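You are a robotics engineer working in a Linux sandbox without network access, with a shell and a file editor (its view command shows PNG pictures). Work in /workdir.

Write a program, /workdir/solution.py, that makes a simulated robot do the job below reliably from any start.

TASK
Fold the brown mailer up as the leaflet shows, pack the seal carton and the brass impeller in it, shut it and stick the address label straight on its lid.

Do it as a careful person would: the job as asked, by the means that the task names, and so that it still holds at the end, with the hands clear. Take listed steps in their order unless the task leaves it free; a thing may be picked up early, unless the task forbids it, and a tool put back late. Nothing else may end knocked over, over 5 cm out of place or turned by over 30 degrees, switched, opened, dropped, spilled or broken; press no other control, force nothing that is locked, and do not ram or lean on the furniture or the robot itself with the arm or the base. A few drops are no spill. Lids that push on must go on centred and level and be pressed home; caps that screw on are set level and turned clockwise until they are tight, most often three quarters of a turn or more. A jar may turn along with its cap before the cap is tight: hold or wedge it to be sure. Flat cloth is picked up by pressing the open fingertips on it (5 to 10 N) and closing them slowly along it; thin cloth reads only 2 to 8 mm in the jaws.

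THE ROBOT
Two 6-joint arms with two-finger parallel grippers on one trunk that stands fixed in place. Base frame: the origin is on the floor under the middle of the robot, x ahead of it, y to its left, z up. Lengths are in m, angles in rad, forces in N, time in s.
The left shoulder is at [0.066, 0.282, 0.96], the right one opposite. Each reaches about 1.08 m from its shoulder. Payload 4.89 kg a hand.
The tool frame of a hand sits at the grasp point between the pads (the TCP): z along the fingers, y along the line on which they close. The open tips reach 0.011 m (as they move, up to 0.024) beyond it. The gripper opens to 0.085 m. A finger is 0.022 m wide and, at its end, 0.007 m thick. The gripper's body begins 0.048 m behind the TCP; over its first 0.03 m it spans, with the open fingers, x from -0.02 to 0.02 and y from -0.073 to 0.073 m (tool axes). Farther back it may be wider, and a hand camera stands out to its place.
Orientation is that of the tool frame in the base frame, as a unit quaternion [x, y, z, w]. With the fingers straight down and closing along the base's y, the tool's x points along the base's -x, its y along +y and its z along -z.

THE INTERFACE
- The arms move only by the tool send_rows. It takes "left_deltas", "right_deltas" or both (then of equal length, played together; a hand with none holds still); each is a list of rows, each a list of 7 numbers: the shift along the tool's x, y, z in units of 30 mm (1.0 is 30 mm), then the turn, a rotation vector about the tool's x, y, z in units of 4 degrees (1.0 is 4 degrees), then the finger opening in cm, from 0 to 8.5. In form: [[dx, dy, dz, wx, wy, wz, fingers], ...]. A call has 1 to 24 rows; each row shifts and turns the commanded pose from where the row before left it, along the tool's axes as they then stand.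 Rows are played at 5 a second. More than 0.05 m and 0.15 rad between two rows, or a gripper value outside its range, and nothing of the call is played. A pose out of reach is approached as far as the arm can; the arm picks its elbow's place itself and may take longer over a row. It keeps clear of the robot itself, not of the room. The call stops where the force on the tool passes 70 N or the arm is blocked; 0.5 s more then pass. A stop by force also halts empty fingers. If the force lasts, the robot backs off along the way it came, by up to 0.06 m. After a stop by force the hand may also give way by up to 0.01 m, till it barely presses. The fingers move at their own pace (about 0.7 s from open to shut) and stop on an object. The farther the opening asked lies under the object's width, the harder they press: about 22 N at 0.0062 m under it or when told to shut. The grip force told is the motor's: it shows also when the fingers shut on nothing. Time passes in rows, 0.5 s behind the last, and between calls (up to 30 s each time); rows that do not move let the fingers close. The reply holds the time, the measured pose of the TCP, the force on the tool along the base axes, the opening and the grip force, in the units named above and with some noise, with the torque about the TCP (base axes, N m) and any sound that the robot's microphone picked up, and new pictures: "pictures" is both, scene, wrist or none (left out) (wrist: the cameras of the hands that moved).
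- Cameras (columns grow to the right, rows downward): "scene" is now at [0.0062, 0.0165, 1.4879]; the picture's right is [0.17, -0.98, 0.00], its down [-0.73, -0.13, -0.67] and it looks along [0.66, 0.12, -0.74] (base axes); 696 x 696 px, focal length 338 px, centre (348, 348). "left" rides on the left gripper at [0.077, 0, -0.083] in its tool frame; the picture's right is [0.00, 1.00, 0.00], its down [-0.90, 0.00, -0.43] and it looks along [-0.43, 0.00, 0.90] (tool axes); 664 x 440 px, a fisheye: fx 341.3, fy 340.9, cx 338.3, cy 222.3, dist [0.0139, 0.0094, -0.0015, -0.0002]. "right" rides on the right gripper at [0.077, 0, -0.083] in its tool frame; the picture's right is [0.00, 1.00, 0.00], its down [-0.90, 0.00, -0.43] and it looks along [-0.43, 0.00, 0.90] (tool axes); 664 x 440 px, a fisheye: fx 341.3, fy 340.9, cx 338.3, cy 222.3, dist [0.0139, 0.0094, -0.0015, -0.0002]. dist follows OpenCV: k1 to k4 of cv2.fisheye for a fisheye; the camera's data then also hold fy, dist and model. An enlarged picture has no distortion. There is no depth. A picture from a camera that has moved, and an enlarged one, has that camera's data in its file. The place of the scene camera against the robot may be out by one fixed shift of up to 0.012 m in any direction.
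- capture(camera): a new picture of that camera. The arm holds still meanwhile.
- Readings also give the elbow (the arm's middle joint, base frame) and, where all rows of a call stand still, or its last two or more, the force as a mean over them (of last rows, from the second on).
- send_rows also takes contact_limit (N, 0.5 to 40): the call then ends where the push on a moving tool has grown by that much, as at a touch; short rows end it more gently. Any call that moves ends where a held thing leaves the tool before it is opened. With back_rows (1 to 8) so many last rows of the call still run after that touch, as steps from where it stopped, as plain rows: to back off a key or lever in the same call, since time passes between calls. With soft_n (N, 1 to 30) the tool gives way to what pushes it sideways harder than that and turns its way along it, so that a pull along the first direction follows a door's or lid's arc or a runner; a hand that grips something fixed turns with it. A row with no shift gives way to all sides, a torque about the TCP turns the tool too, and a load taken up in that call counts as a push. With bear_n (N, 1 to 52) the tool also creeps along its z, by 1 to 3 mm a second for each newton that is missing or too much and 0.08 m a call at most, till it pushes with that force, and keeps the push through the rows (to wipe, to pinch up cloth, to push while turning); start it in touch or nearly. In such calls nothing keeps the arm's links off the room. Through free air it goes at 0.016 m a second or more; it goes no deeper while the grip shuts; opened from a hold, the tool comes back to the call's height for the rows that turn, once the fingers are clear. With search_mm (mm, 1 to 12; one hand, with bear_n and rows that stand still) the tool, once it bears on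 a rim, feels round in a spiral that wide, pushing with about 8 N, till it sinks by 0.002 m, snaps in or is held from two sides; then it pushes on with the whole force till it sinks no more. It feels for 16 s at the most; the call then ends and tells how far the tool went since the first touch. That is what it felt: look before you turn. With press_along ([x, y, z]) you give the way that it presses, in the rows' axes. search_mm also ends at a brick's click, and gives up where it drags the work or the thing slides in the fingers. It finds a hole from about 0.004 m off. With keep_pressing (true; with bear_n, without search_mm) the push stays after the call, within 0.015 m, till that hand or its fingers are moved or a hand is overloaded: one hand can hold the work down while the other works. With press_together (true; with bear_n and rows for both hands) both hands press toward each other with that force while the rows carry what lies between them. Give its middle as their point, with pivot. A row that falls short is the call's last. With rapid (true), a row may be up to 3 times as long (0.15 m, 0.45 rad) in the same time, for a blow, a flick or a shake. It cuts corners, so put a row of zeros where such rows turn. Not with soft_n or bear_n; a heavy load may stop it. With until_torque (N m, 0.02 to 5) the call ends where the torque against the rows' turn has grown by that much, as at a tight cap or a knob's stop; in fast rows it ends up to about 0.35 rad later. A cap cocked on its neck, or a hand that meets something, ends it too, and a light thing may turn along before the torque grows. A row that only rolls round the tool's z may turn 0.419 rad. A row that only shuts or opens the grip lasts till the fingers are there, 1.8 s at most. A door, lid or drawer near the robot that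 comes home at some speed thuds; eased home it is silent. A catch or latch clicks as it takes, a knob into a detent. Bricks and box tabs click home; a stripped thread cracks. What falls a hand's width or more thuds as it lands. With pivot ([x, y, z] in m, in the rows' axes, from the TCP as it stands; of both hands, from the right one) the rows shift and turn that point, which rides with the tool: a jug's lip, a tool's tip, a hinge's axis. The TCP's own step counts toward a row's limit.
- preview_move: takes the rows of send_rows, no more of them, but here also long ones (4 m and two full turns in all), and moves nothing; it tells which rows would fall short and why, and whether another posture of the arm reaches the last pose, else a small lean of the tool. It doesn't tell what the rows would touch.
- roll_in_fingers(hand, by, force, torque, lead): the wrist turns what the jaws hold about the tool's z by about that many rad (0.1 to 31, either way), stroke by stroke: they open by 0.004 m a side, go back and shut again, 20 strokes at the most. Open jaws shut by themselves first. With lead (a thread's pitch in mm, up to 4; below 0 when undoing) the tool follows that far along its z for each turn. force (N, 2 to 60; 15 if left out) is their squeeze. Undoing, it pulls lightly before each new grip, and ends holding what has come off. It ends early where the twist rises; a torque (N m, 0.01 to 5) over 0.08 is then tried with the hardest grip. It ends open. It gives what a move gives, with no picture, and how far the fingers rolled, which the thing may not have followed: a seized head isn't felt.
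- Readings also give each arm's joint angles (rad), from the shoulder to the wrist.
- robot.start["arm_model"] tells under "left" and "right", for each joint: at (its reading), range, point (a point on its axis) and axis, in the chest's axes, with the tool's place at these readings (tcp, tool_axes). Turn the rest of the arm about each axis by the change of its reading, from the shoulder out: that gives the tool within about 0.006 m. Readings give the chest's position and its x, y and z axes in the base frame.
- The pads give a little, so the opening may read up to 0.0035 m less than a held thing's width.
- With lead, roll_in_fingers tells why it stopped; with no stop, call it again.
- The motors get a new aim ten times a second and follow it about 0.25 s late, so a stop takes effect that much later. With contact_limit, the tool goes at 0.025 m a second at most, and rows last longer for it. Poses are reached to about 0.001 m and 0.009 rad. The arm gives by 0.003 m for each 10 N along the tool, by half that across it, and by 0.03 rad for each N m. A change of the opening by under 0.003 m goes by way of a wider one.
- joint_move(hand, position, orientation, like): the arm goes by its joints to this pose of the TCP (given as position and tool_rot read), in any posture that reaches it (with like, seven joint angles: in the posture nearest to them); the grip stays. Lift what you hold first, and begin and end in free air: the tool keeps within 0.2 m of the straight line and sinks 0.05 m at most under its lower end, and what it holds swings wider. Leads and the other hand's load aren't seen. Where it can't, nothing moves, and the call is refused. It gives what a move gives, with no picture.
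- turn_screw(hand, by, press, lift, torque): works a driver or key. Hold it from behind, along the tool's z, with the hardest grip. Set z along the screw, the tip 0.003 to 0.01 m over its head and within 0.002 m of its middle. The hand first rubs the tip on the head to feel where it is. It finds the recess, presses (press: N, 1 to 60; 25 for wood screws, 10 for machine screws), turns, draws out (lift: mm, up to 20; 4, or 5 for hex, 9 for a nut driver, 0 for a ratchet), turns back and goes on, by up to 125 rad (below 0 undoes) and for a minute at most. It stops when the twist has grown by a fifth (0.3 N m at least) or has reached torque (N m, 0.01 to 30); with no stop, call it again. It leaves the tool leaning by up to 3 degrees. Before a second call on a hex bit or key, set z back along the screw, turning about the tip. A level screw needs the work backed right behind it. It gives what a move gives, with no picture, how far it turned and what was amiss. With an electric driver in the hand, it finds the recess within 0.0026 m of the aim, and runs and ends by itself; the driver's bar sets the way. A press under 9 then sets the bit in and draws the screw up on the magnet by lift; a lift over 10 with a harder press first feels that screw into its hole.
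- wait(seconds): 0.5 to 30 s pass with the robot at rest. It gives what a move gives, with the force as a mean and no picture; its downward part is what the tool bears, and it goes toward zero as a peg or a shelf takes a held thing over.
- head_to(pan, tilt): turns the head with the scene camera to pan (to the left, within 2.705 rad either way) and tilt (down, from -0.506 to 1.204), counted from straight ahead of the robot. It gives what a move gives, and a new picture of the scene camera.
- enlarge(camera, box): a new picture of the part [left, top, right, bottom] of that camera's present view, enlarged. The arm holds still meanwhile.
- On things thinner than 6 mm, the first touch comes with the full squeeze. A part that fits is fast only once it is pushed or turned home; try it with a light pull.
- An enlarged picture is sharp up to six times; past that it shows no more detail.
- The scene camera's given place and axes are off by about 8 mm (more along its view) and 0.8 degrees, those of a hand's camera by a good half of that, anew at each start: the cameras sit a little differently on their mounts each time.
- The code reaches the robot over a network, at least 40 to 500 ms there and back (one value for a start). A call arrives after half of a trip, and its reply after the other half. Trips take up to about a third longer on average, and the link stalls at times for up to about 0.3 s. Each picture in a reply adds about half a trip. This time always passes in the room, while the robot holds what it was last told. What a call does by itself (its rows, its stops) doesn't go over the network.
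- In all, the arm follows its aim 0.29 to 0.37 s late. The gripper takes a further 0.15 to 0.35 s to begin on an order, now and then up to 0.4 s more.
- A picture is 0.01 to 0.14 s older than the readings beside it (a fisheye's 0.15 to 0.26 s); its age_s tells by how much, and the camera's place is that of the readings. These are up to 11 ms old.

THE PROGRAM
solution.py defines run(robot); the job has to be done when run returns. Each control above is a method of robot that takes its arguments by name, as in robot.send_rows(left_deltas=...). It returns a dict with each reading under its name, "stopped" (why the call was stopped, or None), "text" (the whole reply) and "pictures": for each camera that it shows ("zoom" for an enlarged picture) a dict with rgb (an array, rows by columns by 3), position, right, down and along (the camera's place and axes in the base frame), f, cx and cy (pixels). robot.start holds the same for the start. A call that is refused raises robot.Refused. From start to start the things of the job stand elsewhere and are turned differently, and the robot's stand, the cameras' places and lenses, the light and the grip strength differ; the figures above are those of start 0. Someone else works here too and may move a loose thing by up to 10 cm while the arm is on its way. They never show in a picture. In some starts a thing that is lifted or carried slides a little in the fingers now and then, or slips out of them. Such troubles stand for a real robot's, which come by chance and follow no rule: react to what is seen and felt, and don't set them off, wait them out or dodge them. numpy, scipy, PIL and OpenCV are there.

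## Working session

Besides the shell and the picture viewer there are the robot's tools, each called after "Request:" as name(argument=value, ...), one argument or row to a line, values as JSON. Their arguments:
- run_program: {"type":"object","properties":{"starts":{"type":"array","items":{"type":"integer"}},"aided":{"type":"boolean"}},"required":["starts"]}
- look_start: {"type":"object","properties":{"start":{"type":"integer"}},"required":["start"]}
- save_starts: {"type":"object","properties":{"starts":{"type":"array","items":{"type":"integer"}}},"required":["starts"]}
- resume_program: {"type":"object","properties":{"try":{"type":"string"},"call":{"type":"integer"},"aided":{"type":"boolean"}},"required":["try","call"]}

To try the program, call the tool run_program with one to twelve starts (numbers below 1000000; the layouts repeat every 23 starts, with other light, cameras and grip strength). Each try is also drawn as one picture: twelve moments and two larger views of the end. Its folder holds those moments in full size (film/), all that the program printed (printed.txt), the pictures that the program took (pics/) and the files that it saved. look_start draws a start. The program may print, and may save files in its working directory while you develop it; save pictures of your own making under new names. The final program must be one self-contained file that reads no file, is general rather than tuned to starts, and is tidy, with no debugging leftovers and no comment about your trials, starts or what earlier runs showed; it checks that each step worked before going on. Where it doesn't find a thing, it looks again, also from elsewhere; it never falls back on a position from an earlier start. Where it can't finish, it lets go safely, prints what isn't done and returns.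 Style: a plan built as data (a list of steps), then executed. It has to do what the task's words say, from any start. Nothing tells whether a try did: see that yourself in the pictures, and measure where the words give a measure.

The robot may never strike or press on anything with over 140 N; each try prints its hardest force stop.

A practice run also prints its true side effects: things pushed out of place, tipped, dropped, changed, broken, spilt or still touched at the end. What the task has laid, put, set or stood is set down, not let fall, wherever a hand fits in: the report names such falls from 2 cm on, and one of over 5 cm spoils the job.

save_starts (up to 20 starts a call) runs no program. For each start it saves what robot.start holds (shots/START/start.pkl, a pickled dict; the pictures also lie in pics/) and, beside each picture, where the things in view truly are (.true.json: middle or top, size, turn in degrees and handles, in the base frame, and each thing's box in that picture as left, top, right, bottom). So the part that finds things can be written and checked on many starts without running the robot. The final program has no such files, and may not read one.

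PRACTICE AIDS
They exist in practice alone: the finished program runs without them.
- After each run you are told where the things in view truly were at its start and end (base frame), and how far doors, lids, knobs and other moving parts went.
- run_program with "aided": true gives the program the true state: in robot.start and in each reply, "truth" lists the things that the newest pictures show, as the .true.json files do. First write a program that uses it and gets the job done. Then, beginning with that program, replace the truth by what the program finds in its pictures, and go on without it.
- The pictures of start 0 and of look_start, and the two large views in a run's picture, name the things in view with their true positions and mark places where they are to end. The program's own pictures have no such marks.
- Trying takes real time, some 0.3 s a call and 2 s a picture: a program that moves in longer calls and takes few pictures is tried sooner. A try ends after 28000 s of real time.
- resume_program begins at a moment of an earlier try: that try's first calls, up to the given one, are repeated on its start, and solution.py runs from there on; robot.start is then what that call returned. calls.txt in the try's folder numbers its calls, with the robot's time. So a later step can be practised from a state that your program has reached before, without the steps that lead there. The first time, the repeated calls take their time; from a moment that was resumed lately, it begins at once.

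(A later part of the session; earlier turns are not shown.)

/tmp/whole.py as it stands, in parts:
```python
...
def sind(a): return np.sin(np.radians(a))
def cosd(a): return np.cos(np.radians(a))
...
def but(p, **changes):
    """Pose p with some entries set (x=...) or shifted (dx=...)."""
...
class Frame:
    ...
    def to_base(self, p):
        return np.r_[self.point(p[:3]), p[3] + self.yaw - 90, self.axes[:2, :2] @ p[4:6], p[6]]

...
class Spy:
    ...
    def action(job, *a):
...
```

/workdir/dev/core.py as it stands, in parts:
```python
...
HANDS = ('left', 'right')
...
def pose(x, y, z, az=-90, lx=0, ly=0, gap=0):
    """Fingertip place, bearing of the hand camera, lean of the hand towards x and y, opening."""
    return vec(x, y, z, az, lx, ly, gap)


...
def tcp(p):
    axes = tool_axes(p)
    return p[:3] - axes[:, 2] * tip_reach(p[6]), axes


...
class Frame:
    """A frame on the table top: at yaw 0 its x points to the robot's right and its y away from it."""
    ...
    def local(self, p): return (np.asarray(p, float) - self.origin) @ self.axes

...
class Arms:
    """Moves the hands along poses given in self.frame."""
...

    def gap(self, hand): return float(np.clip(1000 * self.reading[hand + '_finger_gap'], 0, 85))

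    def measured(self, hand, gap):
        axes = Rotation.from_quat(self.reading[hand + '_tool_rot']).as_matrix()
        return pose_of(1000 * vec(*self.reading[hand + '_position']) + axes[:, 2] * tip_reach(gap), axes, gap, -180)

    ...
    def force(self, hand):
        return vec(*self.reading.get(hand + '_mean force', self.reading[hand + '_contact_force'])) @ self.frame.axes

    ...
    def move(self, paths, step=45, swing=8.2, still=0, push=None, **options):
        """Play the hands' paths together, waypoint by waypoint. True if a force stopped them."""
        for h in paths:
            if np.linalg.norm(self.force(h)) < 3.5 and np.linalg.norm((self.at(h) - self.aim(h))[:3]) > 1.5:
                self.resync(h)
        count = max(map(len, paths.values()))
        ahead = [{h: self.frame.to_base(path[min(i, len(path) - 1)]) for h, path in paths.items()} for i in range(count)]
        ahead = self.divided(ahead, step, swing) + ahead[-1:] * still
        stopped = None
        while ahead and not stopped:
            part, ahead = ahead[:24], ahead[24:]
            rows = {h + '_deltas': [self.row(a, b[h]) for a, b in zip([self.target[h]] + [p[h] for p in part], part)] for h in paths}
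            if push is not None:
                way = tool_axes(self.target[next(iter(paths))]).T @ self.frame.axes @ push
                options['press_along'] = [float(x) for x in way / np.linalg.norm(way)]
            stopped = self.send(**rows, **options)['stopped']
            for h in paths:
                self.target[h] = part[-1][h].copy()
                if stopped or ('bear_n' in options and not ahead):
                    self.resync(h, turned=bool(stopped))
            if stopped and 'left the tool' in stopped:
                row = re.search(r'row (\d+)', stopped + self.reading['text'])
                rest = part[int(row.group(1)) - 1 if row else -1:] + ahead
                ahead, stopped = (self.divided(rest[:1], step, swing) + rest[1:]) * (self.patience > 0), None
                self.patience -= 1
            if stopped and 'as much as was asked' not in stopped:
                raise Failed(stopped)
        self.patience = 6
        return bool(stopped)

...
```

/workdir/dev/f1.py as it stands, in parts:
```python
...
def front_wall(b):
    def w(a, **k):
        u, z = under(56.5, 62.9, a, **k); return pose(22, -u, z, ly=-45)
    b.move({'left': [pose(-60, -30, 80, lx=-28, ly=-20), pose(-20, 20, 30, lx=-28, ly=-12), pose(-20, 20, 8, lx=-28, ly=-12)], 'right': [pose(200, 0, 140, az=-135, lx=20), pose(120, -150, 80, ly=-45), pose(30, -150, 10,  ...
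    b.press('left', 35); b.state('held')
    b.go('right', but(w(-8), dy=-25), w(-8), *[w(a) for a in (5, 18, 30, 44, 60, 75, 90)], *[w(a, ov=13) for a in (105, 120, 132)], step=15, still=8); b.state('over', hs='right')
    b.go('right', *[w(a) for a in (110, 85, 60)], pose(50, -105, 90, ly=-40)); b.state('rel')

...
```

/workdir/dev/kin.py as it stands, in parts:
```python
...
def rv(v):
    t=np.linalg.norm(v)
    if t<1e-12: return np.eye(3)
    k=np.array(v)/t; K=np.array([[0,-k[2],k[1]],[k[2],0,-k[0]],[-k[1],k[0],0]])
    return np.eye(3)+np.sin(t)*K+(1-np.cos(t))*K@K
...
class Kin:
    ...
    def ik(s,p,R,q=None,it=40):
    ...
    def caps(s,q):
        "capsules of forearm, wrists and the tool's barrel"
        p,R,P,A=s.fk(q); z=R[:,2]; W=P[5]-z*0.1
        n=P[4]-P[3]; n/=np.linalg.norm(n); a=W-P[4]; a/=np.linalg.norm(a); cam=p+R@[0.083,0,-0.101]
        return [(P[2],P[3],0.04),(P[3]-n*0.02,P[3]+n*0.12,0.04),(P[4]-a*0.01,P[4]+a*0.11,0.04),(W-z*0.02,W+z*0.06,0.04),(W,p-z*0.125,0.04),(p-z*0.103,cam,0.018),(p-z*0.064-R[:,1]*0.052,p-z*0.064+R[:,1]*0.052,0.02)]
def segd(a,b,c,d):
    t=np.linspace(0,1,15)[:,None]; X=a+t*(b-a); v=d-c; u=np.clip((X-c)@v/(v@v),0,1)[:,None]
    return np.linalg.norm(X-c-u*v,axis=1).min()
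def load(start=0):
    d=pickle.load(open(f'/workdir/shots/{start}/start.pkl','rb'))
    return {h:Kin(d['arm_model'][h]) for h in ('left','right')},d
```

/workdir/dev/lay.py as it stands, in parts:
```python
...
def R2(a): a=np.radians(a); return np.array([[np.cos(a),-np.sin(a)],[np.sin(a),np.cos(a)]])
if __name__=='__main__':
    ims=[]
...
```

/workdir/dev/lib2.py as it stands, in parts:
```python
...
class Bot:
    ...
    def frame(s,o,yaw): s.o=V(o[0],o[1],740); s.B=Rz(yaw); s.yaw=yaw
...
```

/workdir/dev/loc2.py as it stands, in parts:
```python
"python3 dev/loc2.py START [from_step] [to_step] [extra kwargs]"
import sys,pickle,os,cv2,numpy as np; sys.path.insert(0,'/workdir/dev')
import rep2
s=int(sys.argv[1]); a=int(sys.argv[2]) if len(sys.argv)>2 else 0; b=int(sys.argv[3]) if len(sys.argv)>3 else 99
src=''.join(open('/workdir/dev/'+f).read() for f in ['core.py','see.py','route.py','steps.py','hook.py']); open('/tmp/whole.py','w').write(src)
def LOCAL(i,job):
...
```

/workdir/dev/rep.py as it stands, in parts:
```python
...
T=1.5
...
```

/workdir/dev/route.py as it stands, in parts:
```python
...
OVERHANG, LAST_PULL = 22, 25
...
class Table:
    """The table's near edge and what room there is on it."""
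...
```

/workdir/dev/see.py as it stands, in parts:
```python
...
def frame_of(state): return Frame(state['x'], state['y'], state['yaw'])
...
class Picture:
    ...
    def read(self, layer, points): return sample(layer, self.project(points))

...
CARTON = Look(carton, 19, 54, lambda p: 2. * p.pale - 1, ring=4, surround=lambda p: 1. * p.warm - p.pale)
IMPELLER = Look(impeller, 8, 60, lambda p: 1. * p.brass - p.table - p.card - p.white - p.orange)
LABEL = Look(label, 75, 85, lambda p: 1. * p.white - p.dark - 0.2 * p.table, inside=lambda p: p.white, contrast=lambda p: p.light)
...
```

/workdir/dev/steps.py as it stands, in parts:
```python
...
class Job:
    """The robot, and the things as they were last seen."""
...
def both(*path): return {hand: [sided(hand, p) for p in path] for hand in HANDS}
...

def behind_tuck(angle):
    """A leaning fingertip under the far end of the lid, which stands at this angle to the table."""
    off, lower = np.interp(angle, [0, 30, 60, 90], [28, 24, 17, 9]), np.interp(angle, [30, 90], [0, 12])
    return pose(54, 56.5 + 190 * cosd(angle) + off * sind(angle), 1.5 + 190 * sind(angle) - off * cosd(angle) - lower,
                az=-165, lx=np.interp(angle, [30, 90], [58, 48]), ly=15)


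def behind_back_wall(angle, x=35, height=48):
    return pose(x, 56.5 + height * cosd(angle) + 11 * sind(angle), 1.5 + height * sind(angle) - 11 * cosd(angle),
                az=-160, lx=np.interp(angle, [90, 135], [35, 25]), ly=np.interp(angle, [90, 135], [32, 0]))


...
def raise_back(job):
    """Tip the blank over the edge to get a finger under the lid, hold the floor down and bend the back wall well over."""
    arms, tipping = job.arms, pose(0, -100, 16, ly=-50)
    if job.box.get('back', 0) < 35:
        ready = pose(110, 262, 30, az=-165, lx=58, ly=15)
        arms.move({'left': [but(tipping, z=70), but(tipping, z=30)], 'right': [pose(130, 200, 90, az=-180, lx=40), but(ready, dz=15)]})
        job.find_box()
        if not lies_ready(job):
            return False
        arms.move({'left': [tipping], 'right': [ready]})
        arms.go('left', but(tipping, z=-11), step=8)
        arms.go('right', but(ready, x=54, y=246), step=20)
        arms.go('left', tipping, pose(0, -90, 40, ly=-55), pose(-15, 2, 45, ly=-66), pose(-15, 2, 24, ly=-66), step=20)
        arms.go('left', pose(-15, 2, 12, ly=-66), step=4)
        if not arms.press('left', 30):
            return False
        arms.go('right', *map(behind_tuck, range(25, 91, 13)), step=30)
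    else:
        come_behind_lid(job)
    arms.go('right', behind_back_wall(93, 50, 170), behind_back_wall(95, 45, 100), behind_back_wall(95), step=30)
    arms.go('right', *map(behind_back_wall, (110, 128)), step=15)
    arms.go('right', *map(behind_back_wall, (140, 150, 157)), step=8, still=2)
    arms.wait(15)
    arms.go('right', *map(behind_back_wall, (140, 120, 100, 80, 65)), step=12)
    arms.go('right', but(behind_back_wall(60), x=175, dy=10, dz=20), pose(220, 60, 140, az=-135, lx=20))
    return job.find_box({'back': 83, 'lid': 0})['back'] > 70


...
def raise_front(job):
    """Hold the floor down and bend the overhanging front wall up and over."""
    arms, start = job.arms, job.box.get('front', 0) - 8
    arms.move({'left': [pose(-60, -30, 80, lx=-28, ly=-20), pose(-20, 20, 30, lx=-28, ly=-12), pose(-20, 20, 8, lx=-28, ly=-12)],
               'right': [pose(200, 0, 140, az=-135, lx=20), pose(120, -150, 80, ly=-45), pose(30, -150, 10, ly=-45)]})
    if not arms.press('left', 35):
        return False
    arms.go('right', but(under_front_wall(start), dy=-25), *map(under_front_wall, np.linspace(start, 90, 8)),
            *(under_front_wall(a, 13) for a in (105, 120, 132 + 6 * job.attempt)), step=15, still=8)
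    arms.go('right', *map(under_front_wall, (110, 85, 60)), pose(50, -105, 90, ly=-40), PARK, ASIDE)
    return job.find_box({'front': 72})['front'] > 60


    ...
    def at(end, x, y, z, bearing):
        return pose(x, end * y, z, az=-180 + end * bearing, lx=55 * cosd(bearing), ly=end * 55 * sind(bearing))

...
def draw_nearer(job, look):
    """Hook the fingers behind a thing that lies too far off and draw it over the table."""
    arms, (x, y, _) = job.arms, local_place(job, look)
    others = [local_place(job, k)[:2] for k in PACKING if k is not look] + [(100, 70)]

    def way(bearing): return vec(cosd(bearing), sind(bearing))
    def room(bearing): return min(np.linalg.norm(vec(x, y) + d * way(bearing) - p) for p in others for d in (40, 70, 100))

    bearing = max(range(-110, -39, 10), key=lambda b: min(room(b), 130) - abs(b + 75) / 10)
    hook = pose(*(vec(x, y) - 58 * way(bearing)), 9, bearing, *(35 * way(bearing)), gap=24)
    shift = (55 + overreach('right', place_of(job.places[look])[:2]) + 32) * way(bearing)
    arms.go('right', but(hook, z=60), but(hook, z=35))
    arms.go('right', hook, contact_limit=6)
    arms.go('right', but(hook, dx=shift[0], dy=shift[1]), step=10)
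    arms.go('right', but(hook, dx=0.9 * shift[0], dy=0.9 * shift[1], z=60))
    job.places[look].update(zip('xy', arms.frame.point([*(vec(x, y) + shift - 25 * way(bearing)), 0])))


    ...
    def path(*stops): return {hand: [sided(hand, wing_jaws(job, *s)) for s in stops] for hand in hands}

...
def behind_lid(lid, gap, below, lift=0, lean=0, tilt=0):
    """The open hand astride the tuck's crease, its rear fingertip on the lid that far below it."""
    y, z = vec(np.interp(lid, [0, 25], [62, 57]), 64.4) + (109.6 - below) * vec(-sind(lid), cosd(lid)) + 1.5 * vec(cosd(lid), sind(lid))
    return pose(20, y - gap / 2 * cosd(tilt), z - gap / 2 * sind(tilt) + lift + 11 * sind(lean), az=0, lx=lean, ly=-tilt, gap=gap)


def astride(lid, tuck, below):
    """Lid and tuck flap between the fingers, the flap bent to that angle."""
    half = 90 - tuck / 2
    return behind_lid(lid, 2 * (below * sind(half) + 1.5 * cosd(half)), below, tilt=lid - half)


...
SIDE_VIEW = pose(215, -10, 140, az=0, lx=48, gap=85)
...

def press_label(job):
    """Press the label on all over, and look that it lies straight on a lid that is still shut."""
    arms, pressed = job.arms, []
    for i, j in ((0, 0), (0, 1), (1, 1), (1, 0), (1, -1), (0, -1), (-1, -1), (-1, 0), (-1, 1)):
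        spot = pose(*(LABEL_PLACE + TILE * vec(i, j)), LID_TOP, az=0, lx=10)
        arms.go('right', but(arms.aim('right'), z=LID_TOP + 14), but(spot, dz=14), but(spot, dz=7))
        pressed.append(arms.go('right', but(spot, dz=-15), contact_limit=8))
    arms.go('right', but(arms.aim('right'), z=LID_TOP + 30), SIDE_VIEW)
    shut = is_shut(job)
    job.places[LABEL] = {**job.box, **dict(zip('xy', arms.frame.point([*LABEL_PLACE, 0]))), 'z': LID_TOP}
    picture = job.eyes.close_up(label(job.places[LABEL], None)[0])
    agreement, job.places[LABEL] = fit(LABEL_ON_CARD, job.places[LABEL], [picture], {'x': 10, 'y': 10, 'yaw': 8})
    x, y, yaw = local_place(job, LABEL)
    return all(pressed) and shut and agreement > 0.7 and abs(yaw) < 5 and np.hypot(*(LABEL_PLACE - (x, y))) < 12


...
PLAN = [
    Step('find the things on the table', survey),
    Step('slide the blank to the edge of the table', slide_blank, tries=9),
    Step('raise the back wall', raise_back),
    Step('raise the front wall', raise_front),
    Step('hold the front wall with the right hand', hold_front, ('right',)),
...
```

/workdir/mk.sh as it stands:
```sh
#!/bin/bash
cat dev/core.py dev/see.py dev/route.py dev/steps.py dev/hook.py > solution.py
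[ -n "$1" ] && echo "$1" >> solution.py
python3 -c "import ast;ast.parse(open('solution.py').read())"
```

```bash
cd /workdir; python3 - <<'E'
s=open('/workdir/dev/steps.py').read()
s=s.replace("pose(-20, 20, 30, lx=-28, ly=-12), pose(-20, 20, 8, lx=-28, ly=-12)]","pose(-20, 20, 30, lx=-28, ly=-12), pose(-20, 20, 13, lx=-28, ly=-12)]")
s=s.replace("(105, 120, 132 + 6 * job.attempt)","(105, 120, 132)").replace("return job.find_box({'front': 72})['front'] > 60","return job.find_box({'front': 72})['front'] > 45")
open('/workdir/dev/steps.py','w').write(s)
E
cat > dev/dry.py <<'E'
"kinematic dry run: python3 dev/dry.py edge y_goal [first last]"
import sys; sys.path.insert(0,'/workdir/dev')
from kin import *
exec(''.join(open('/workdir/dev/'+f).read() for f in ['core.py','see.py','route.py','steps.py']))
np.set_printoptions(precision=0,suppress=True,linewidth=200)
class Fake:
    Refused=KeyError
    def __init__(s):
        s.K,st=load(0); s.cmd={h:[s.K[h].tcp.copy(),s.K[h].R0.copy()] for h in HANDS}; s.g={h:.085 for h in HANDS}; s.W={}; s.start=s.reply(None); s.feeder=None
    def reply(s,stop):
        r={'stopped':stop,'text':'heard click'}
        for h in HANDS: r.update({h+'_position':s.cmd[h][0],h+'_tool_rot':Rot.from_matrix(s.cmd[h][1]).as_quat(),h+'_contact_force':[0,0,0],h+'_finger_gap':s.g[h]+(.003 if s.g[h]==0 else .009 if round(s.g[h],4) in (.039,.043) else 0)})
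        return r
    def worst(s,k,v,h):
        if v<s.W.get(k,(1e9,))[0]: s.W[k]=(v,h[0],job.arms.at(h) if 0 else job.arms.frame.local(1000*s.cmd[h][0]))
    def send_rows(s,left_deltas=None,right_deltas=None,**k):
        rows={h:np.array(r) for h,r in zip(HANDS,(left_deltas,right_deltas)) if r}
        for i in range(len(next(iter(rows.values())))):
            for h,r in rows.items():
                s.cmd[h]=[s.cmd[h][0]+s.cmd[h][1]@r[i,:3]*.03,s.cmd[h][1]@rv(np.radians(4)*r[i,3:6])]; s.g[h]=r[i,6]/100
                K=s.K[h]; K.q,e=K.ik(*s.cmd[h]); s.worst('reach',-1000*e if e>.0005 else 100*min((K.q-K.rng[:,0]).min(),(K.rng[:,1]-K.q).min()),h); s.worst('wrist',100*min(abs(np.sin(K.q[4])),1),h)
            C={h:s.K[h].caps(s.K[h].q) for h in HANDS}
            s.worst('apart',1000*min(segd(a,b,c,d)-r-q+0.015*(i>4 or j>4) for i,(a,b,r) in enumerate(C['left']) for j,(c,d,q) in enumerate(C['right'])),next(iter(rows)))
            for h in rows: s.worst('low',1000*min(min(a[2],b[2])-r if max(a[0],b[0])>0.50 else 1 for a,b,r in C[h][:4])-740,h)
        return s.reply('as much as was asked' if k.get('contact_limit')==8 and job.step=='press_label' else None)
    def wait(s,seconds): return s.reply(None)
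class Stub:
    def __getattr__(s,n): return lambda *a,**k: None
def find_box(s,expected={}): s.box.update(expected); s.arms.frame=frame_of(s.box); return s.box
Job.find_box=find_box; Job.find=lambda *a:True; Arms.press=lambda *a,**k:True; face_label=lambda *a:0; holds_label=lambda j:True
def is_shut(job): job.arms.move(both(SIDE_VIEW)); return True
def fit(look,state,*a): return 1,state
LIM=dict(reach=12,wrist=20,apart=25,low=70)
def dry(edge,y,first=2,last=99,places=None):
    global job
    job=Job.__new__(Job); job.robot=r=Fake(); job.arms=Arms(r); job.eyes=Stub(); job.attempt=0; job.box=dict(x=edge+OVERHANG,y=y,yaw=0); job.arms.frame=frame_of(job.box); job.step=''
    job.table=Table.__new__(Table); job.table.edge=Frame(edge,0)
    job.places=places or {CARTON:dict(x=830,y=-250,yaw=20),IMPELLER:dict(x=760,y=-230,yaw=0),LABEL:dict(x=850,y=420,yaw=0,z=75)}
    job.arms.move(both(pose(160,62,40))); print('edge',edge,'y',y)
    for i,st in enumerate(PLAN):
        if not first<=i<=last: continue
        r.W={}; job.step=st.action.__name__; st.action(job,*st.arguments)
        t=['%s %.0f %s%s'%(k,*v) for k,v in r.W.items() if v[0]<LIM[k]]
        if t: print('  ',i,job.step,*t,sep=' | ')
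if __name__=='__main__':
    for a in sys.argv[1:]: dry(*eval(a))
E
(python3 dev/dry.py 600,-40 600,60 600,175 > /tmp/d1.txt 2>&1 &); time python3 dev/dry.py 650,-30 650,50 650,120; sleep 3; cat /tmp/d1.txt
```

```text
edge 650 y -30
   | 2 | raise_back | reach -162 r[130. 267.  42.] | low -35 r[130. 267.  42.]
   | 3 | raise_front | apart 23 r[ 22. -49.  49.]
   | 5 | fold_ears | low 69 l[-79.  29.  36.]
edge 650 y 50
   | 2 | raise_back | reach -186 r[130. 267.  42.] | low -48 r[111. 262.  42.]
   | 3 | raise_front | apart 23 r[ 22. -49.  49.]
   | 7 | fold_ears | low 67 r[79. 29. 36.]
edge 650 y 120
   | 2 | raise_back | reach -228 r[130. 267.  42.] | low -89 r[ 74. 251.  42.]
   | 3 | raise_front | apart 23 r[ 22. -49.  49.]
   | 7 | fold_ears | low 61 r[79. 29. 36.]
   | 20 | shut_lid | reach -110 r[ 20. -28. 153.]
edge 600 y -40
   | 3 | raise_front | apart 23 r[ 22. -49.  49.]
   | 5 | fold_ears | low 67 l[-79.  29.  36.]
edge 600 y 60
   | 3 | raise_front | apart 23 r[ 22. -49.  49.]
   | 7 | fold_ears | low 65 r[79. 29. 36.]
edge 600 y 175
   | 3 | raise_front | apart 23 r[ 22. -49.  49.]
   | 7 | fold_ears | low 56 r[79. 29. 36.]
   | 20 | shut_lid | reach -32 r[ 20. -28. 153.]
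real	0m47.774s
user	0m46.507s
sys	0m0.127s
```

```bash
cd /workdir; cat > dev/tr2.py <<'E'
exec(open('/workdir/dev/dry.py').read().split("if __name__")[0])
K,_=load(0); print(K['right'].rng.round(2).tolist())
def elbow(hand,edge,y,p):
    F=Frame(edge+22,y); k=K[hand]; q=k.at.copy(); p0=F.to_base(pose(200*(1 if hand=='right' else -1),0,150,p[3])); p1=F.to_base(p)
    for t in np.linspace(0,1,12):
        a,R=tcp(p0+(p1-p0)*t); q,e=k.ik(a/1000,R,q)
        if e>5e-4: return 'X%.1f'%t
    return '%.2f'%q[2]
if __name__=='__main__':
  for name,p in [('ready %d %d %d %d'%(y,lx,ly,az),pose(100,y,30,az,lx,ly)) for y,lx,ly,az in ((262,58,15,-165),(256,58,5,-175),(256,58,0,-180),(256,58,-8,-180),(256,58,0,-165),(256,58,0,-200))]+[('tuck%d'%a,behind_tuck(a)) for a in (0,25,40,60,90)]+[('lid',behind_lid(45,80,16,tilt=-20)),('lid',behind_lid(45,72,26,tilt=-24)),('lid',astride(45,56,38)),('lid',behind_lid(90,40,32,tilt=-16)),('lid',behind_lid(25, 80, 12, 0, 20, -18))]:
    print(name,p,*[elbow('right',e,y,p) for e,y in ((600,60),(600,120),(600,175),(650,-20),(650,20),(650,60),(650,90),(650,120))])
E
python3 dev/tr2.py
```

```text
[[-2.97, 2.97], [-1.66, 1.95], [0.03, 2.86], [-1.15, 4.76], [-2.97, 2.97], [-3.05, 3.05]]
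ready 262 58 15 -165 [ 100.  262.   30. -165.   58.   15.    0.] 0.49 0.38 0.13 X1.0 X1.0 X1.0 X0.9 X0.9
ready 256 58 5 -175 [ 100.  256.   30. -175.   58.    5.    0.] 0.86 0.78 0.66 0.57 0.55 0.49 0.44 0.35
ready 256 58 0 -180 [ 100.  256.   30. -180.   58.    0.    0.] 0.97 0.88 0.77 0.74 0.71 0.66 0.61 0.54
ready 256 58 -8 -180 [ 100.  256.   30. -180.   58.   -8.    0.] 1.09 1.00 0.89 0.92 0.88 0.83 0.78 0.72
ready 256 58 0 -165 [ 100.  256.   30. -165.   58.    0.    0.] 0.97 0.88 0.77 0.74 0.71 0.66 0.61 0.54
ready 256 58 0 -200 [ 100.  256.   30. -200.   58.    0.    0.] 0.97 0.88 0.77 0.74 0.71 0.66 0.61 0.54
tuck0 [  54.  246.  -26. -165.   58.   15.    0.] 0.53 0.38 X1.0 X1.0 X1.0 X1.0 X1.0 X0.9
tuck25 [  54.  239.   59. -165.   58.   15.    0.] 0.63 0.52 0.32 0.10 X1.0 X1.0 X1.0 X1.0
tuck40 [  54.  216.  105. -165.   56.   15.    0.] 0.78 0.68 0.55 0.46 0.41 0.33 0.23 X1.0
tuck60 [  54.  166.  152. -165.   53.   15.    0.] 1.00 0.93 0.82 0.79 0.76 0.72 0.67 0.61
tuck90 [  54.   66.  180. -165.   48.   15.    0.] 1.37 1.30 1.21 1.23 1.21 1.17 1.14 1.10
lid [ 20. -46. 145.   0.   0.  20.  80.] 1.17 1.00 0.80 1.18 1.09 0.99 0.89 0.79
lid [ 20. -34. 139.   0.   0.  24.  72.] 1.06 0.88 0.65 1.06 0.97 0.85 0.74 0.62
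lid [ 20. -25. 126.   0.   0.  17.  69.] 1.17 1.00 0.79 1.18 1.08 0.98 0.89 0.78
lid [ 20. -40.  71.   0.   0.  16.  40.] 1.28 1.11 0.93 1.29 1.20 1.10 1.02 0.92
lid [ 20. -21. 170.   0.  20.  18.  80.] 1.33 1.21 1.07 1.29 1.23 1.16 1.09 1.02
```

```bash
cd /workdir; python3 - <<'E'
s=open('/workdir/dev/steps.py').read()
old=s[s.index("def behind_tuck(angle):"):s.index("def behind_back_wall")]
new='''def behind_tuck(angle):
    """A leaning fingertip under the far end of the lid, which stands at this angle to the table."""
    off, lower = np.interp(angle, [0, 30, 60, 90], [28, 24, 17, 9]), np.interp(angle, [30, 90], [0, 12])
    out, lean = np.interp(angle, [25, 60], [200, 190]), np.interp(angle, [25, 60], [2, 15])
    return pose(54, 56.5 + out * cosd(angle) + off * sind(angle), 1.5 + out * sind(angle) - off * cosd(angle) - lower,
                az=lean - 180, lx=np.interp(angle, [30, 90], [58, 48]), ly=lean)


'''
s=s.replace(old,new)
s=s.replace("ready = pose(110, 262, 30, az=-165, lx=58, ly=15)","ready = pose(110, 262, 30, az=-178, lx=58, ly=2)").replace("but(ready, x=54, y=246)","but(ready, x=54, y=255)")
open('/workdir/dev/steps.py','w').write(s)
s=open('/workdir/dev/dry.py').read()
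s=s.replace("job.arms.frame.local(1000*s.cmd[h][0]))","str(job.arms.frame.local(1000*s.cmd[h][0]))+(str((100*s.K[h].q).round()) if k=='reach' else ''))")
open('/workdir/dev/dry.py','w').write(s)
E
(python3 dev/dry.py 600,175,20,20 650,120,2,2 650,120,20,20 650,90,20,20 2>&1 | cut -c1-200 > /tmp/d1.txt &);  timeout 400 python3 dev/loc2.py 12 0 3; cat /tmp/d1.txt
```

```text
Traceback (most recent call last):
  File "/workdir/dev/loc2.py", line 12, in <module>
    else: r=rep2.Cam(start=s,**eval('dict(%s)'%(sys.argv[4] if len(sys.argv)>4 else '')))
            ~~~~~~~~^^^^^^^^^^^^^^^^^^^^^^^^^^^^^^^^^^^^^^^^^^^^^^^^^^^^^^^^^^^^^^^^^^^^^
  File "/workdir/dev/rep2.py", line 27, in __init__
    items={n:(*T[n]['centre'][:2],T[n]['yaw']) for n in ('seal carton','brass impeller','label feeder')}
               ~^^^
KeyError: 'label feeder'
```

```bash
cd /workdir; python3 - <<'E'
s=open('/workdir/dev/rep2.py').read()
s=s.replace("        items={n:","        l=T['address label']; a=np.radians(l['yaw']+90); T.setdefault('label feeder',dict(centre=[l['centre'][0]+.035*np.cos(a),l['centre'][1]+.035*np.sin(a)],yaw=l['yaw']))\n        items={n:")
open('/workdir/dev/rep2.py','w').write(s)
E
timeout 400 python3 dev/loc2.py 12 0 3; cat /tmp/d1.txt
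```

```text
    fit c13 q1.00 true-est(0.1 -0.0 z1.5 yaw -0.0 tilt 0)
    label fit q1.00 [890.7 386.3  -4.1]
    find c13 label True [890.7 386.3  -4.1] true None
    find c13 carton True [ 832. -349.   -4.] true [ 832. -349.   -5.]
    find c13 impeller True [ 917. -219.    0.] true [ 912. -222.  125.]
0 survey: True c13 t12
    fit c15 q0.99 true-est(0.1 0.0 z1.5 yaw -0.0 tilt 0)
    fit c20 q1.00 true-est(0.4 -0.2 z1.5 yaw 0.0 tilt 0)
1 slide_blank: True c20 t24
    fit c22 q1.00 true-est(0.4 -0.4 z1.5 yaw 0.0 tilt 0)
    fit c36 q1.00 true-est(0.5 0.1 z1.4 yaw 0.0 tilt 0) Ba 79/84 Li 5/1
2 raise_back: True c36 t68 Ba=84
  ARMS CLOSE 0.026
  ARMS CLOSE 0.022
  ARMS CLOSE 0.030
    fit c42 q1.00 true-est(0.4 -0.0 z1.4 yaw -0.0 tilt 0) Ba 76/82 Li 5/0 Fr 71/74
3 raise_front: True c42 t85 Fr=74 Ba=82
repeats
peak 42 N, 85 s feeder moved 0
edge 600 y 175
Traceback (most recent call last):
  File "/workdir/dev/dry.py", line 46, in <module>
    for a in sys.argv[1:]: dry(*eval(a))
                           ~~~^^^^^^^^^^
  File "/workdir/dev/dry.py", line 42, in dry
    r.W={}; job.step=st.action.__name__; st.action(job,*st.arguments)
                                         ~~~~~~~~~^^^^^^^^^^^^^^^^^^^
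  File "<string>", line 1078, in shut_lid
KeyError: 'lid'
```

```bash
cd /workdir; sed -i 's/job.box=dict(x=edge+OVERHANG,y=y,yaw=0)/job.box=dict(x=edge+OVERHANG,y=y,yaw=0,**({"back":85,"lid":0} if first>2 else {}))/' dev/dry.py; (python3 dev/dry.py 600,175,20,20 650,120,2,2 650,120,20,20 650,90,20,20 2>&1 | cut -c1-200 > /tmp/d1.txt &); ./mk.sh
```

```text
(no output)
```

Request:
run_program(
  starts=[0,9,12],
  aided=true,
)

```text
start 0: the program ran to its end; ended at 453 s after 226 calls; force stops 0; side effects: none; picture: runs/047_start0/film.png
truly, at the start (base frame, m): brown mailer middle [0.724, 0.101, 0.741], turned -103.0 degrees; seal carton middle [0.834, -0.19, 0.749], turned -50.0 degrees; brown mailer inside top [0.728, 0.1, 0.743], turned -103.0 degrees; brass impeller middle [0.728, -0.191, 0.749], turned 21.0 degrees; address label middle [0.857, 0.378, 0.815], turned -76.0 degrees; brown mailer left front ear middle [0.666, 0.233, 0.741], turned to -0.0 degrees (shut 90.0, open 0.0); brown mailer left inner wall middle [0.769, 0.29, 0.741], turned to 0.0 degrees (shut 90.0, open 0.0); brown mailer left wall top middle [0.761, 0.257, 0.741], turned to 0.0 degrees (shut 90.0, open 0.0); brown mailer left outer wall middle [0.753, 0.223, 0.741], turned to -0.0 degrees (shut 90.0, open 0.0); brown mailer front wall middle [0.639, 0.122, 0.741], turned to 0.0 degrees (shut 90.0, open 0.0); label feeder middle [0.891, 0.387, 0.777], turned -76.0 degrees; brown mailer left back ear middle [0.835, 0.193, 0.741], turned to 0.0 degrees (shut 90.0, open 0.0); brown mailer right inner wall middle [0.679, -0.088, 0.741], turned to 0.0 degrees (shut 90.0, open 0.0); brown mailer right wall top middle [0.687, -0.054, 0.741], turned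 to 0.0 degrees (shut 90.0, open 0.0); brown mailer right front ear middle [0.613, 0.009, 0.741], turned to -0.0 degrees (shut 90.0, open 0.0); brown mailer right outer wall middle [0.695, -0.02, 0.741], turned to -0.0 degrees (shut 90.0, open 0.0)
truly, at the end (base frame, m): brown mailer middle [0.684, 0.069, 0.741], turned -88.0 degrees; address label middle [0.655, 0.248, 0.74], turned -160.0 degrees; brown mailer right wall top middle [0.688, -0.022, 0.805], turned to 84.2 degrees (shut 90.0, open 0.0); brown mailer right outer wall middle [0.688, -0.025, 0.773], turned to 89.6 degrees (shut 90.0, open 0.0); brown mailer right inner wall middle [0.688, -0.018, 0.774], turned to 95.1 degrees (shut 90.0, open 0.0); brown mailer right lid wing middle [0.688, -0.013, 0.779], turned to 91.7 degrees (shut 90.0, open 0.0); brown mailer left wall top middle [0.681, 0.159, 0.804], turned to 91.1 degrees (shut 90.0, open 0.0); brown mailer lid middle [0.685, 0.069, 0.802], turned to 91.2 degrees (shut 90.0, open 0.0); brown mailer left outer wall middle [0.681, 0.162, 0.773], turned to 89.6 degrees (shut 90.0, open 0.0); brown mailer front wall middle [0.628, 0.067, 0.773], turned to 89.1 degrees (shut 90.0, open 0.0); brown mailer tuck flap middle [0.631, 0.067, 0.772], turned to 88.4 degrees (shut 90.0, open 0.0); brown mailer left inner wall middle [0.681, 0.155, 0.773], turned to 88.3 degrees (shut 90.0, open 0.0); brown mailer back wall middle [0.74, 0.071, 0.773], turned to 91.2 degrees (shut 90.0, open 0.0); scrap tray middle [0.73, -0.47, 0.755], turned -90.0 degrees; label feeder middle [0.891, 0.387, 0.777], turned -76.0 degrees; rusty disc middle [0.91, -0.53, 0.746], turned -90.0 degrees
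truly, parts that move: brown mailer left front ear turns from 90 (shut) to 0 (open) degrees: -0 at the start, -0 to 157.2 on the way, 89.5 at the end; brown mailer left inner wall turns from 90 (shut) to 0 (open) degrees: 0 at the start, 0 to 109.3 on the way, 88.3 at the end; brown mailer left wall top turns from 90 (shut) to 0 (open) degrees: 0 at the start, 0 to 92 on the way, 91.1 at the end; brown mailer left outer wall turns from 90 (shut) to 0 (open) degrees: -0 at the start, -0 to 90.4 on the way, 89.6 at the end; brown mailer front wall turns from 90 (shut) to 0 (open) degrees: 0 at the start, -1.1 to 132.3 on the way, 89.1 at the end; brown mailer left back ear turns from 90 (shut) to 0 (open) degrees: 0 at the start, -19.9 to 150.3 on the way, 89.5 at the end; brown mailer right inner wall turns from 90 (shut) to 0 (open) degrees: 0 at the start, 0 to 117.4 on the way, 95.1 at the end; brown mailer right wall top turns from 90 (shut) to 0 (open) degrees: 0 at the start, 0 to 84.8 on the way, 84.2 at the end
Could not peel the label off the feeder: the label is nowhere to be seen. Not done: peel the label off the feeder; lay the label on the lid; press the label on; take the hands away.
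repeats 21:peel_label 21:peel_label

start 9: the program ran to its end; ended at 479 s after 236 calls; force stops 0; side effects: none; picture: runs/047_start9/film.png
truly, at the start (base frame, m): brown mailer middle [0.729, 0.074, 0.741], turned -101.0 degrees; seal carton middle [0.762, -0.312, 0.749], turned -167.0 degrees; brown mailer inside top [0.733, 0.073, 0.743], turned -101.0 degrees; brass impeller middle [0.876, -0.177, 0.749], turned 13.0 degrees; address label middle [0.858, 0.358, 0.815], turned -105.0 degrees; brown mailer left front ear middle [0.667, 0.204, 0.741], turned to -0.0 degrees (shut 90.0, open 0.0); brown mailer left inner wall middle [0.768, 0.265, 0.741], turned to 0.0 degrees (shut 90.0, open 0.0); brown mailer left wall top middle [0.761, 0.231, 0.741], turned to 0.0 degrees (shut 90.0, open 0.0); brown mailer left outer wall middle [0.754, 0.197, 0.741], turned to -0.0 degrees (shut 90.0, open 0.0); brown mailer right inner wall middle [0.691, -0.116, 0.741], turned to 0.0 degrees (shut 90.0, open 0.0); brown mailer right wall top middle [0.698, -0.082, 0.741], turned to 0.0 degrees (shut 90.0, open 0.0); brown mailer front wall middle [0.643, 0.092, 0.741], turned to 0.0 degrees (shut 90.0, open 0.0); brown mailer right outer wall middle [0.705, -0.048, 0.741], turned to -0.0 degrees (shut 90.0, open 0.0); label feeder middle [0.892, 0.349, 0.777], turned -105.0 degrees; brown mailer left back ear middle [0.837, 0.17, 0.741], turned to 0.0 degrees (shut 90.0, open 0.0); brown mailer right back ear middle [0.791, -0.056, 0.741], turned to 0.0 degrees (shut 90.0, open 0.0)
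truly, at the end (base frame, m): brown mailer middle [0.695, 0.02, 0.741], turned -90.0 degrees; address label middle [0.733, 0.406, 0.74], turned -60.0 degrees; brown mailer right wall top middle [0.695, -0.07, 0.805], turned to 89.4 degrees (shut 90.0, open 0.0); brown mailer right outer wall middle [0.695, -0.074, 0.773], turned to 89.6 degrees (shut 90.0, open 0.0); brown mailer left wall top middle [0.695, 0.11, 0.804], turned to 92.2 degrees (shut 90.0, open 0.0); brown mailer lid middle [0.695, 0.02, 0.802], turned to 91.2 degrees (shut 90.0, open 0.0); brown mailer front wall middle [0.638, 0.02, 0.773], turned to 89.1 degrees (shut 90.0, open 0.0); brown mailer tuck flap middle [0.641, 0.02, 0.772], turned to 88.4 degrees (shut 90.0, open 0.0); brown mailer back wall middle [0.751, 0.02, 0.773], turned to 91.2 degrees (shut 90.0, open 0.0); brown mailer left outer wall middle [0.695, 0.114, 0.773], turned to 89.6 degrees (shut 90.0, open 0.0); brown mailer left inner wall middle [0.695, 0.106, 0.773], turned to 87.1 degrees (shut 90.0, open 0.0); scrap tray middle [0.73, -0.52, 0.755], turned -90.0 degrees; label feeder middle [0.892, 0.349, 0.777], turned -105.0 degrees; rusty disc middle [0.91, -0.58, 0.746], turned -90.0 degrees
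truly, parts that move: brown mailer left front ear turns from 90 (shut) to 0 (open) degrees: -0 at the start, -1.8 to 156.5 on the way, 89.5 at the end; brown mailer left inner wall turns from 90 (shut) to 0 (open) degrees: 0 at the start, 0 to 109 on the way, 87.1 at the end; brown mailer left wall top turns from 90 (shut) to 0 (open) degrees: 0 at the start, 0 to 93.2 on the way, 92.2 at the end; brown mailer left outer wall turns from 90 (shut) to 0 (open) degrees: -0 at the start, -0 to 90.4 on the way, 89.6 at the end; brown mailer right inner wall turns from 90 (shut) to 0 (open) degrees: 0 at the start, 0 to 121.3 on the way, 90 at the end; brown mailer right wall top turns from 90 (shut) to 0 (open) degrees: 0 at the start, 0 to 90.6 on the way, 89.4 at the end; brown mailer front wall turns from 90 (shut) to 0 (open) degrees: 0 at the start, -1.2 to 135.3 on the way, 89.1 at the end; brown mailer right outer wall turns from 90 (shut) to 0 (open) degrees: -0 at the start, -0 to 90.4 on the way, 89.6 at the end
Could not peel the label off the feeder: the label is nowhere to be seen. Not done: peel the label off the feeder; lay the label on the lid; press the label on; take the hands away.
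repeats 21:peel_label 21:peel_label 21:peel_label

start 12: the program ran to its end; ended at 564 s after 244 calls; force stops 0; side effects: ml label is still touched; picture: runs/047_start12/film.png
truly, at the start (base frame, m): brown mailer middle [0.741, -0.012, 0.741], turned -84.0 degrees; seal carton middle [0.832, -0.349, 0.749], turned -5.0 degrees; brown mailer inside top [0.745, -0.012, 0.743], turned -84.0 degrees; brass impeller middle [0.912, -0.222, 0.749], turned 125.0 degrees; address label middle [0.89, 0.386, 0.815], turned -94.0 degrees; brown mailer left inner wall middle [0.722, 0.181, 0.741], turned to 0.0 degrees (shut 90.0, open 0.0); brown mailer left front ear middle [0.643, 0.094, 0.741], turned to -0.0 degrees (shut 90.0, open 0.0); brown mailer left wall top middle [0.725, 0.147, 0.741], turned to 0.0 degrees (shut 90.0, open 0.0); brown mailer left outer wall middle [0.729, 0.112, 0.741], turned to -0.0 degrees (shut 90.0, open 0.0); brown mailer right inner wall middle [0.76, -0.206, 0.741], turned to 0.0 degrees (shut 90.0, open 0.0); brown mailer right front ear middle [0.666, -0.135, 0.741], turned to -0.0 degrees (shut 90.0, open 0.0); brown mailer right wall top middle [0.756, -0.172, 0.741], turned to 0.0 degrees (shut 90.0, open 0.0); brown mailer right outer wall middle [0.753, -0.137, 0.741], turned to -0.0 degrees (shut 90.0, open 0.0); brown mailer left back ear middle [0.816, 0.11, 0.741], turned to 0.0 degrees (shut 90.0, open 0.0); brown mailer front wall middle [0.654, -0.021, 0.741], turned to -0.0 degrees (shut 90.0, open 0.0); brown mailer right back ear middle [0.838, -0.119, 0.741], turned to 0.0 degrees (shut 90.0, open 0.0)
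truly, at the end (base frame, m): brown mailer middle [0.731, 0.026, 0.741], turned -90.0 degrees; address label middle [0.727, 0.26, 0.982], turned -74.0 degrees; brown mailer right wall top middle [0.731, -0.064, 0.805], turned to 85.7 degrees (shut 90.0, open 0.0); brown mailer right outer wall middle [0.731, -0.067, 0.773], turned to 89.6 degrees (shut 90.0, open 0.0); brown mailer left wall top middle [0.731, 0.116, 0.804], turned to 91.6 degrees (shut 90.0, open 0.0); brown mailer lid middle [0.731, 0.026, 0.802], turned to 91.2 degrees (shut 90.0, open 0.0); brown mailer front wall middle [0.674, 0.026, 0.773], turned to 89.1 degrees (shut 90.0, open 0.0); brown mailer tuck flap middle [0.677, 0.026, 0.772], turned to 88.4 degrees (shut 90.0, open 0.0); brown mailer left outer wall middle [0.731, 0.12, 0.773], turned to 89.6 degrees (shut 90.0, open 0.0); brown mailer back wall middle [0.786, 0.026, 0.773], turned to 91.2 degrees (shut 90.0, open 0.0); brown mailer left inner wall middle [0.731, 0.113, 0.773], turned to 87.7 degrees (shut 90.0, open 0.0); scrap tray middle [0.78, -0.52, 0.755], turned -90.0 degrees; label feeder middle [0.925, 0.383, 0.777], turned -93.0 degrees
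truly, parts that move: brown mailer left inner wall turns from 90 (shut) to 0 (open) degrees: 0 at the start, 0 to 109.6 on the way, 87.7 at the end; brown mailer left front ear turns from 90 (shut) to 0 (open) degrees: -0 at the start, -0.1 to 160.6 on the way, 89.5 at the end; brown mailer left wall top turns from 90 (shut) to 0 (open) degrees: 0 at the start, 0 to 92.8 on the way, 91.6 at the end; brown mailer left outer wall turns from 90 (shut) to 0 (open) degrees: -0 at the start, -0 to 90.4 on the way, 89.6 at the end; brown mailer right inner wall turns from 90 (shut) to 0 (open) degrees: 0 at the start, 0 to 114.3 on the way, 93.6 at the end; brown mailer right front ear turns from 90 (shut) to 0 (open) degrees: -0 at the start, -0 to 163.5 on the way, 89.5 at the end; brown mailer right wall top turns from 90 (shut) to 0 (open) degrees: 0 at the start, 0 to 86.2 on the way, 85.7 at the end; brown mailer right outer wall turns from 90 (shut) to 0 (open) degrees: -0 at the start, -0 to 90.4 on the way, 89.6 at the end
Could not peel the label off the feeder: the label is nowhere to be seen. Not done: peel the label off the feeder; lay the label on the lid; press the label on; take the hands away.
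repeats 21:peel_label 21:peel_label 21:peel_label 21:peel_label
```

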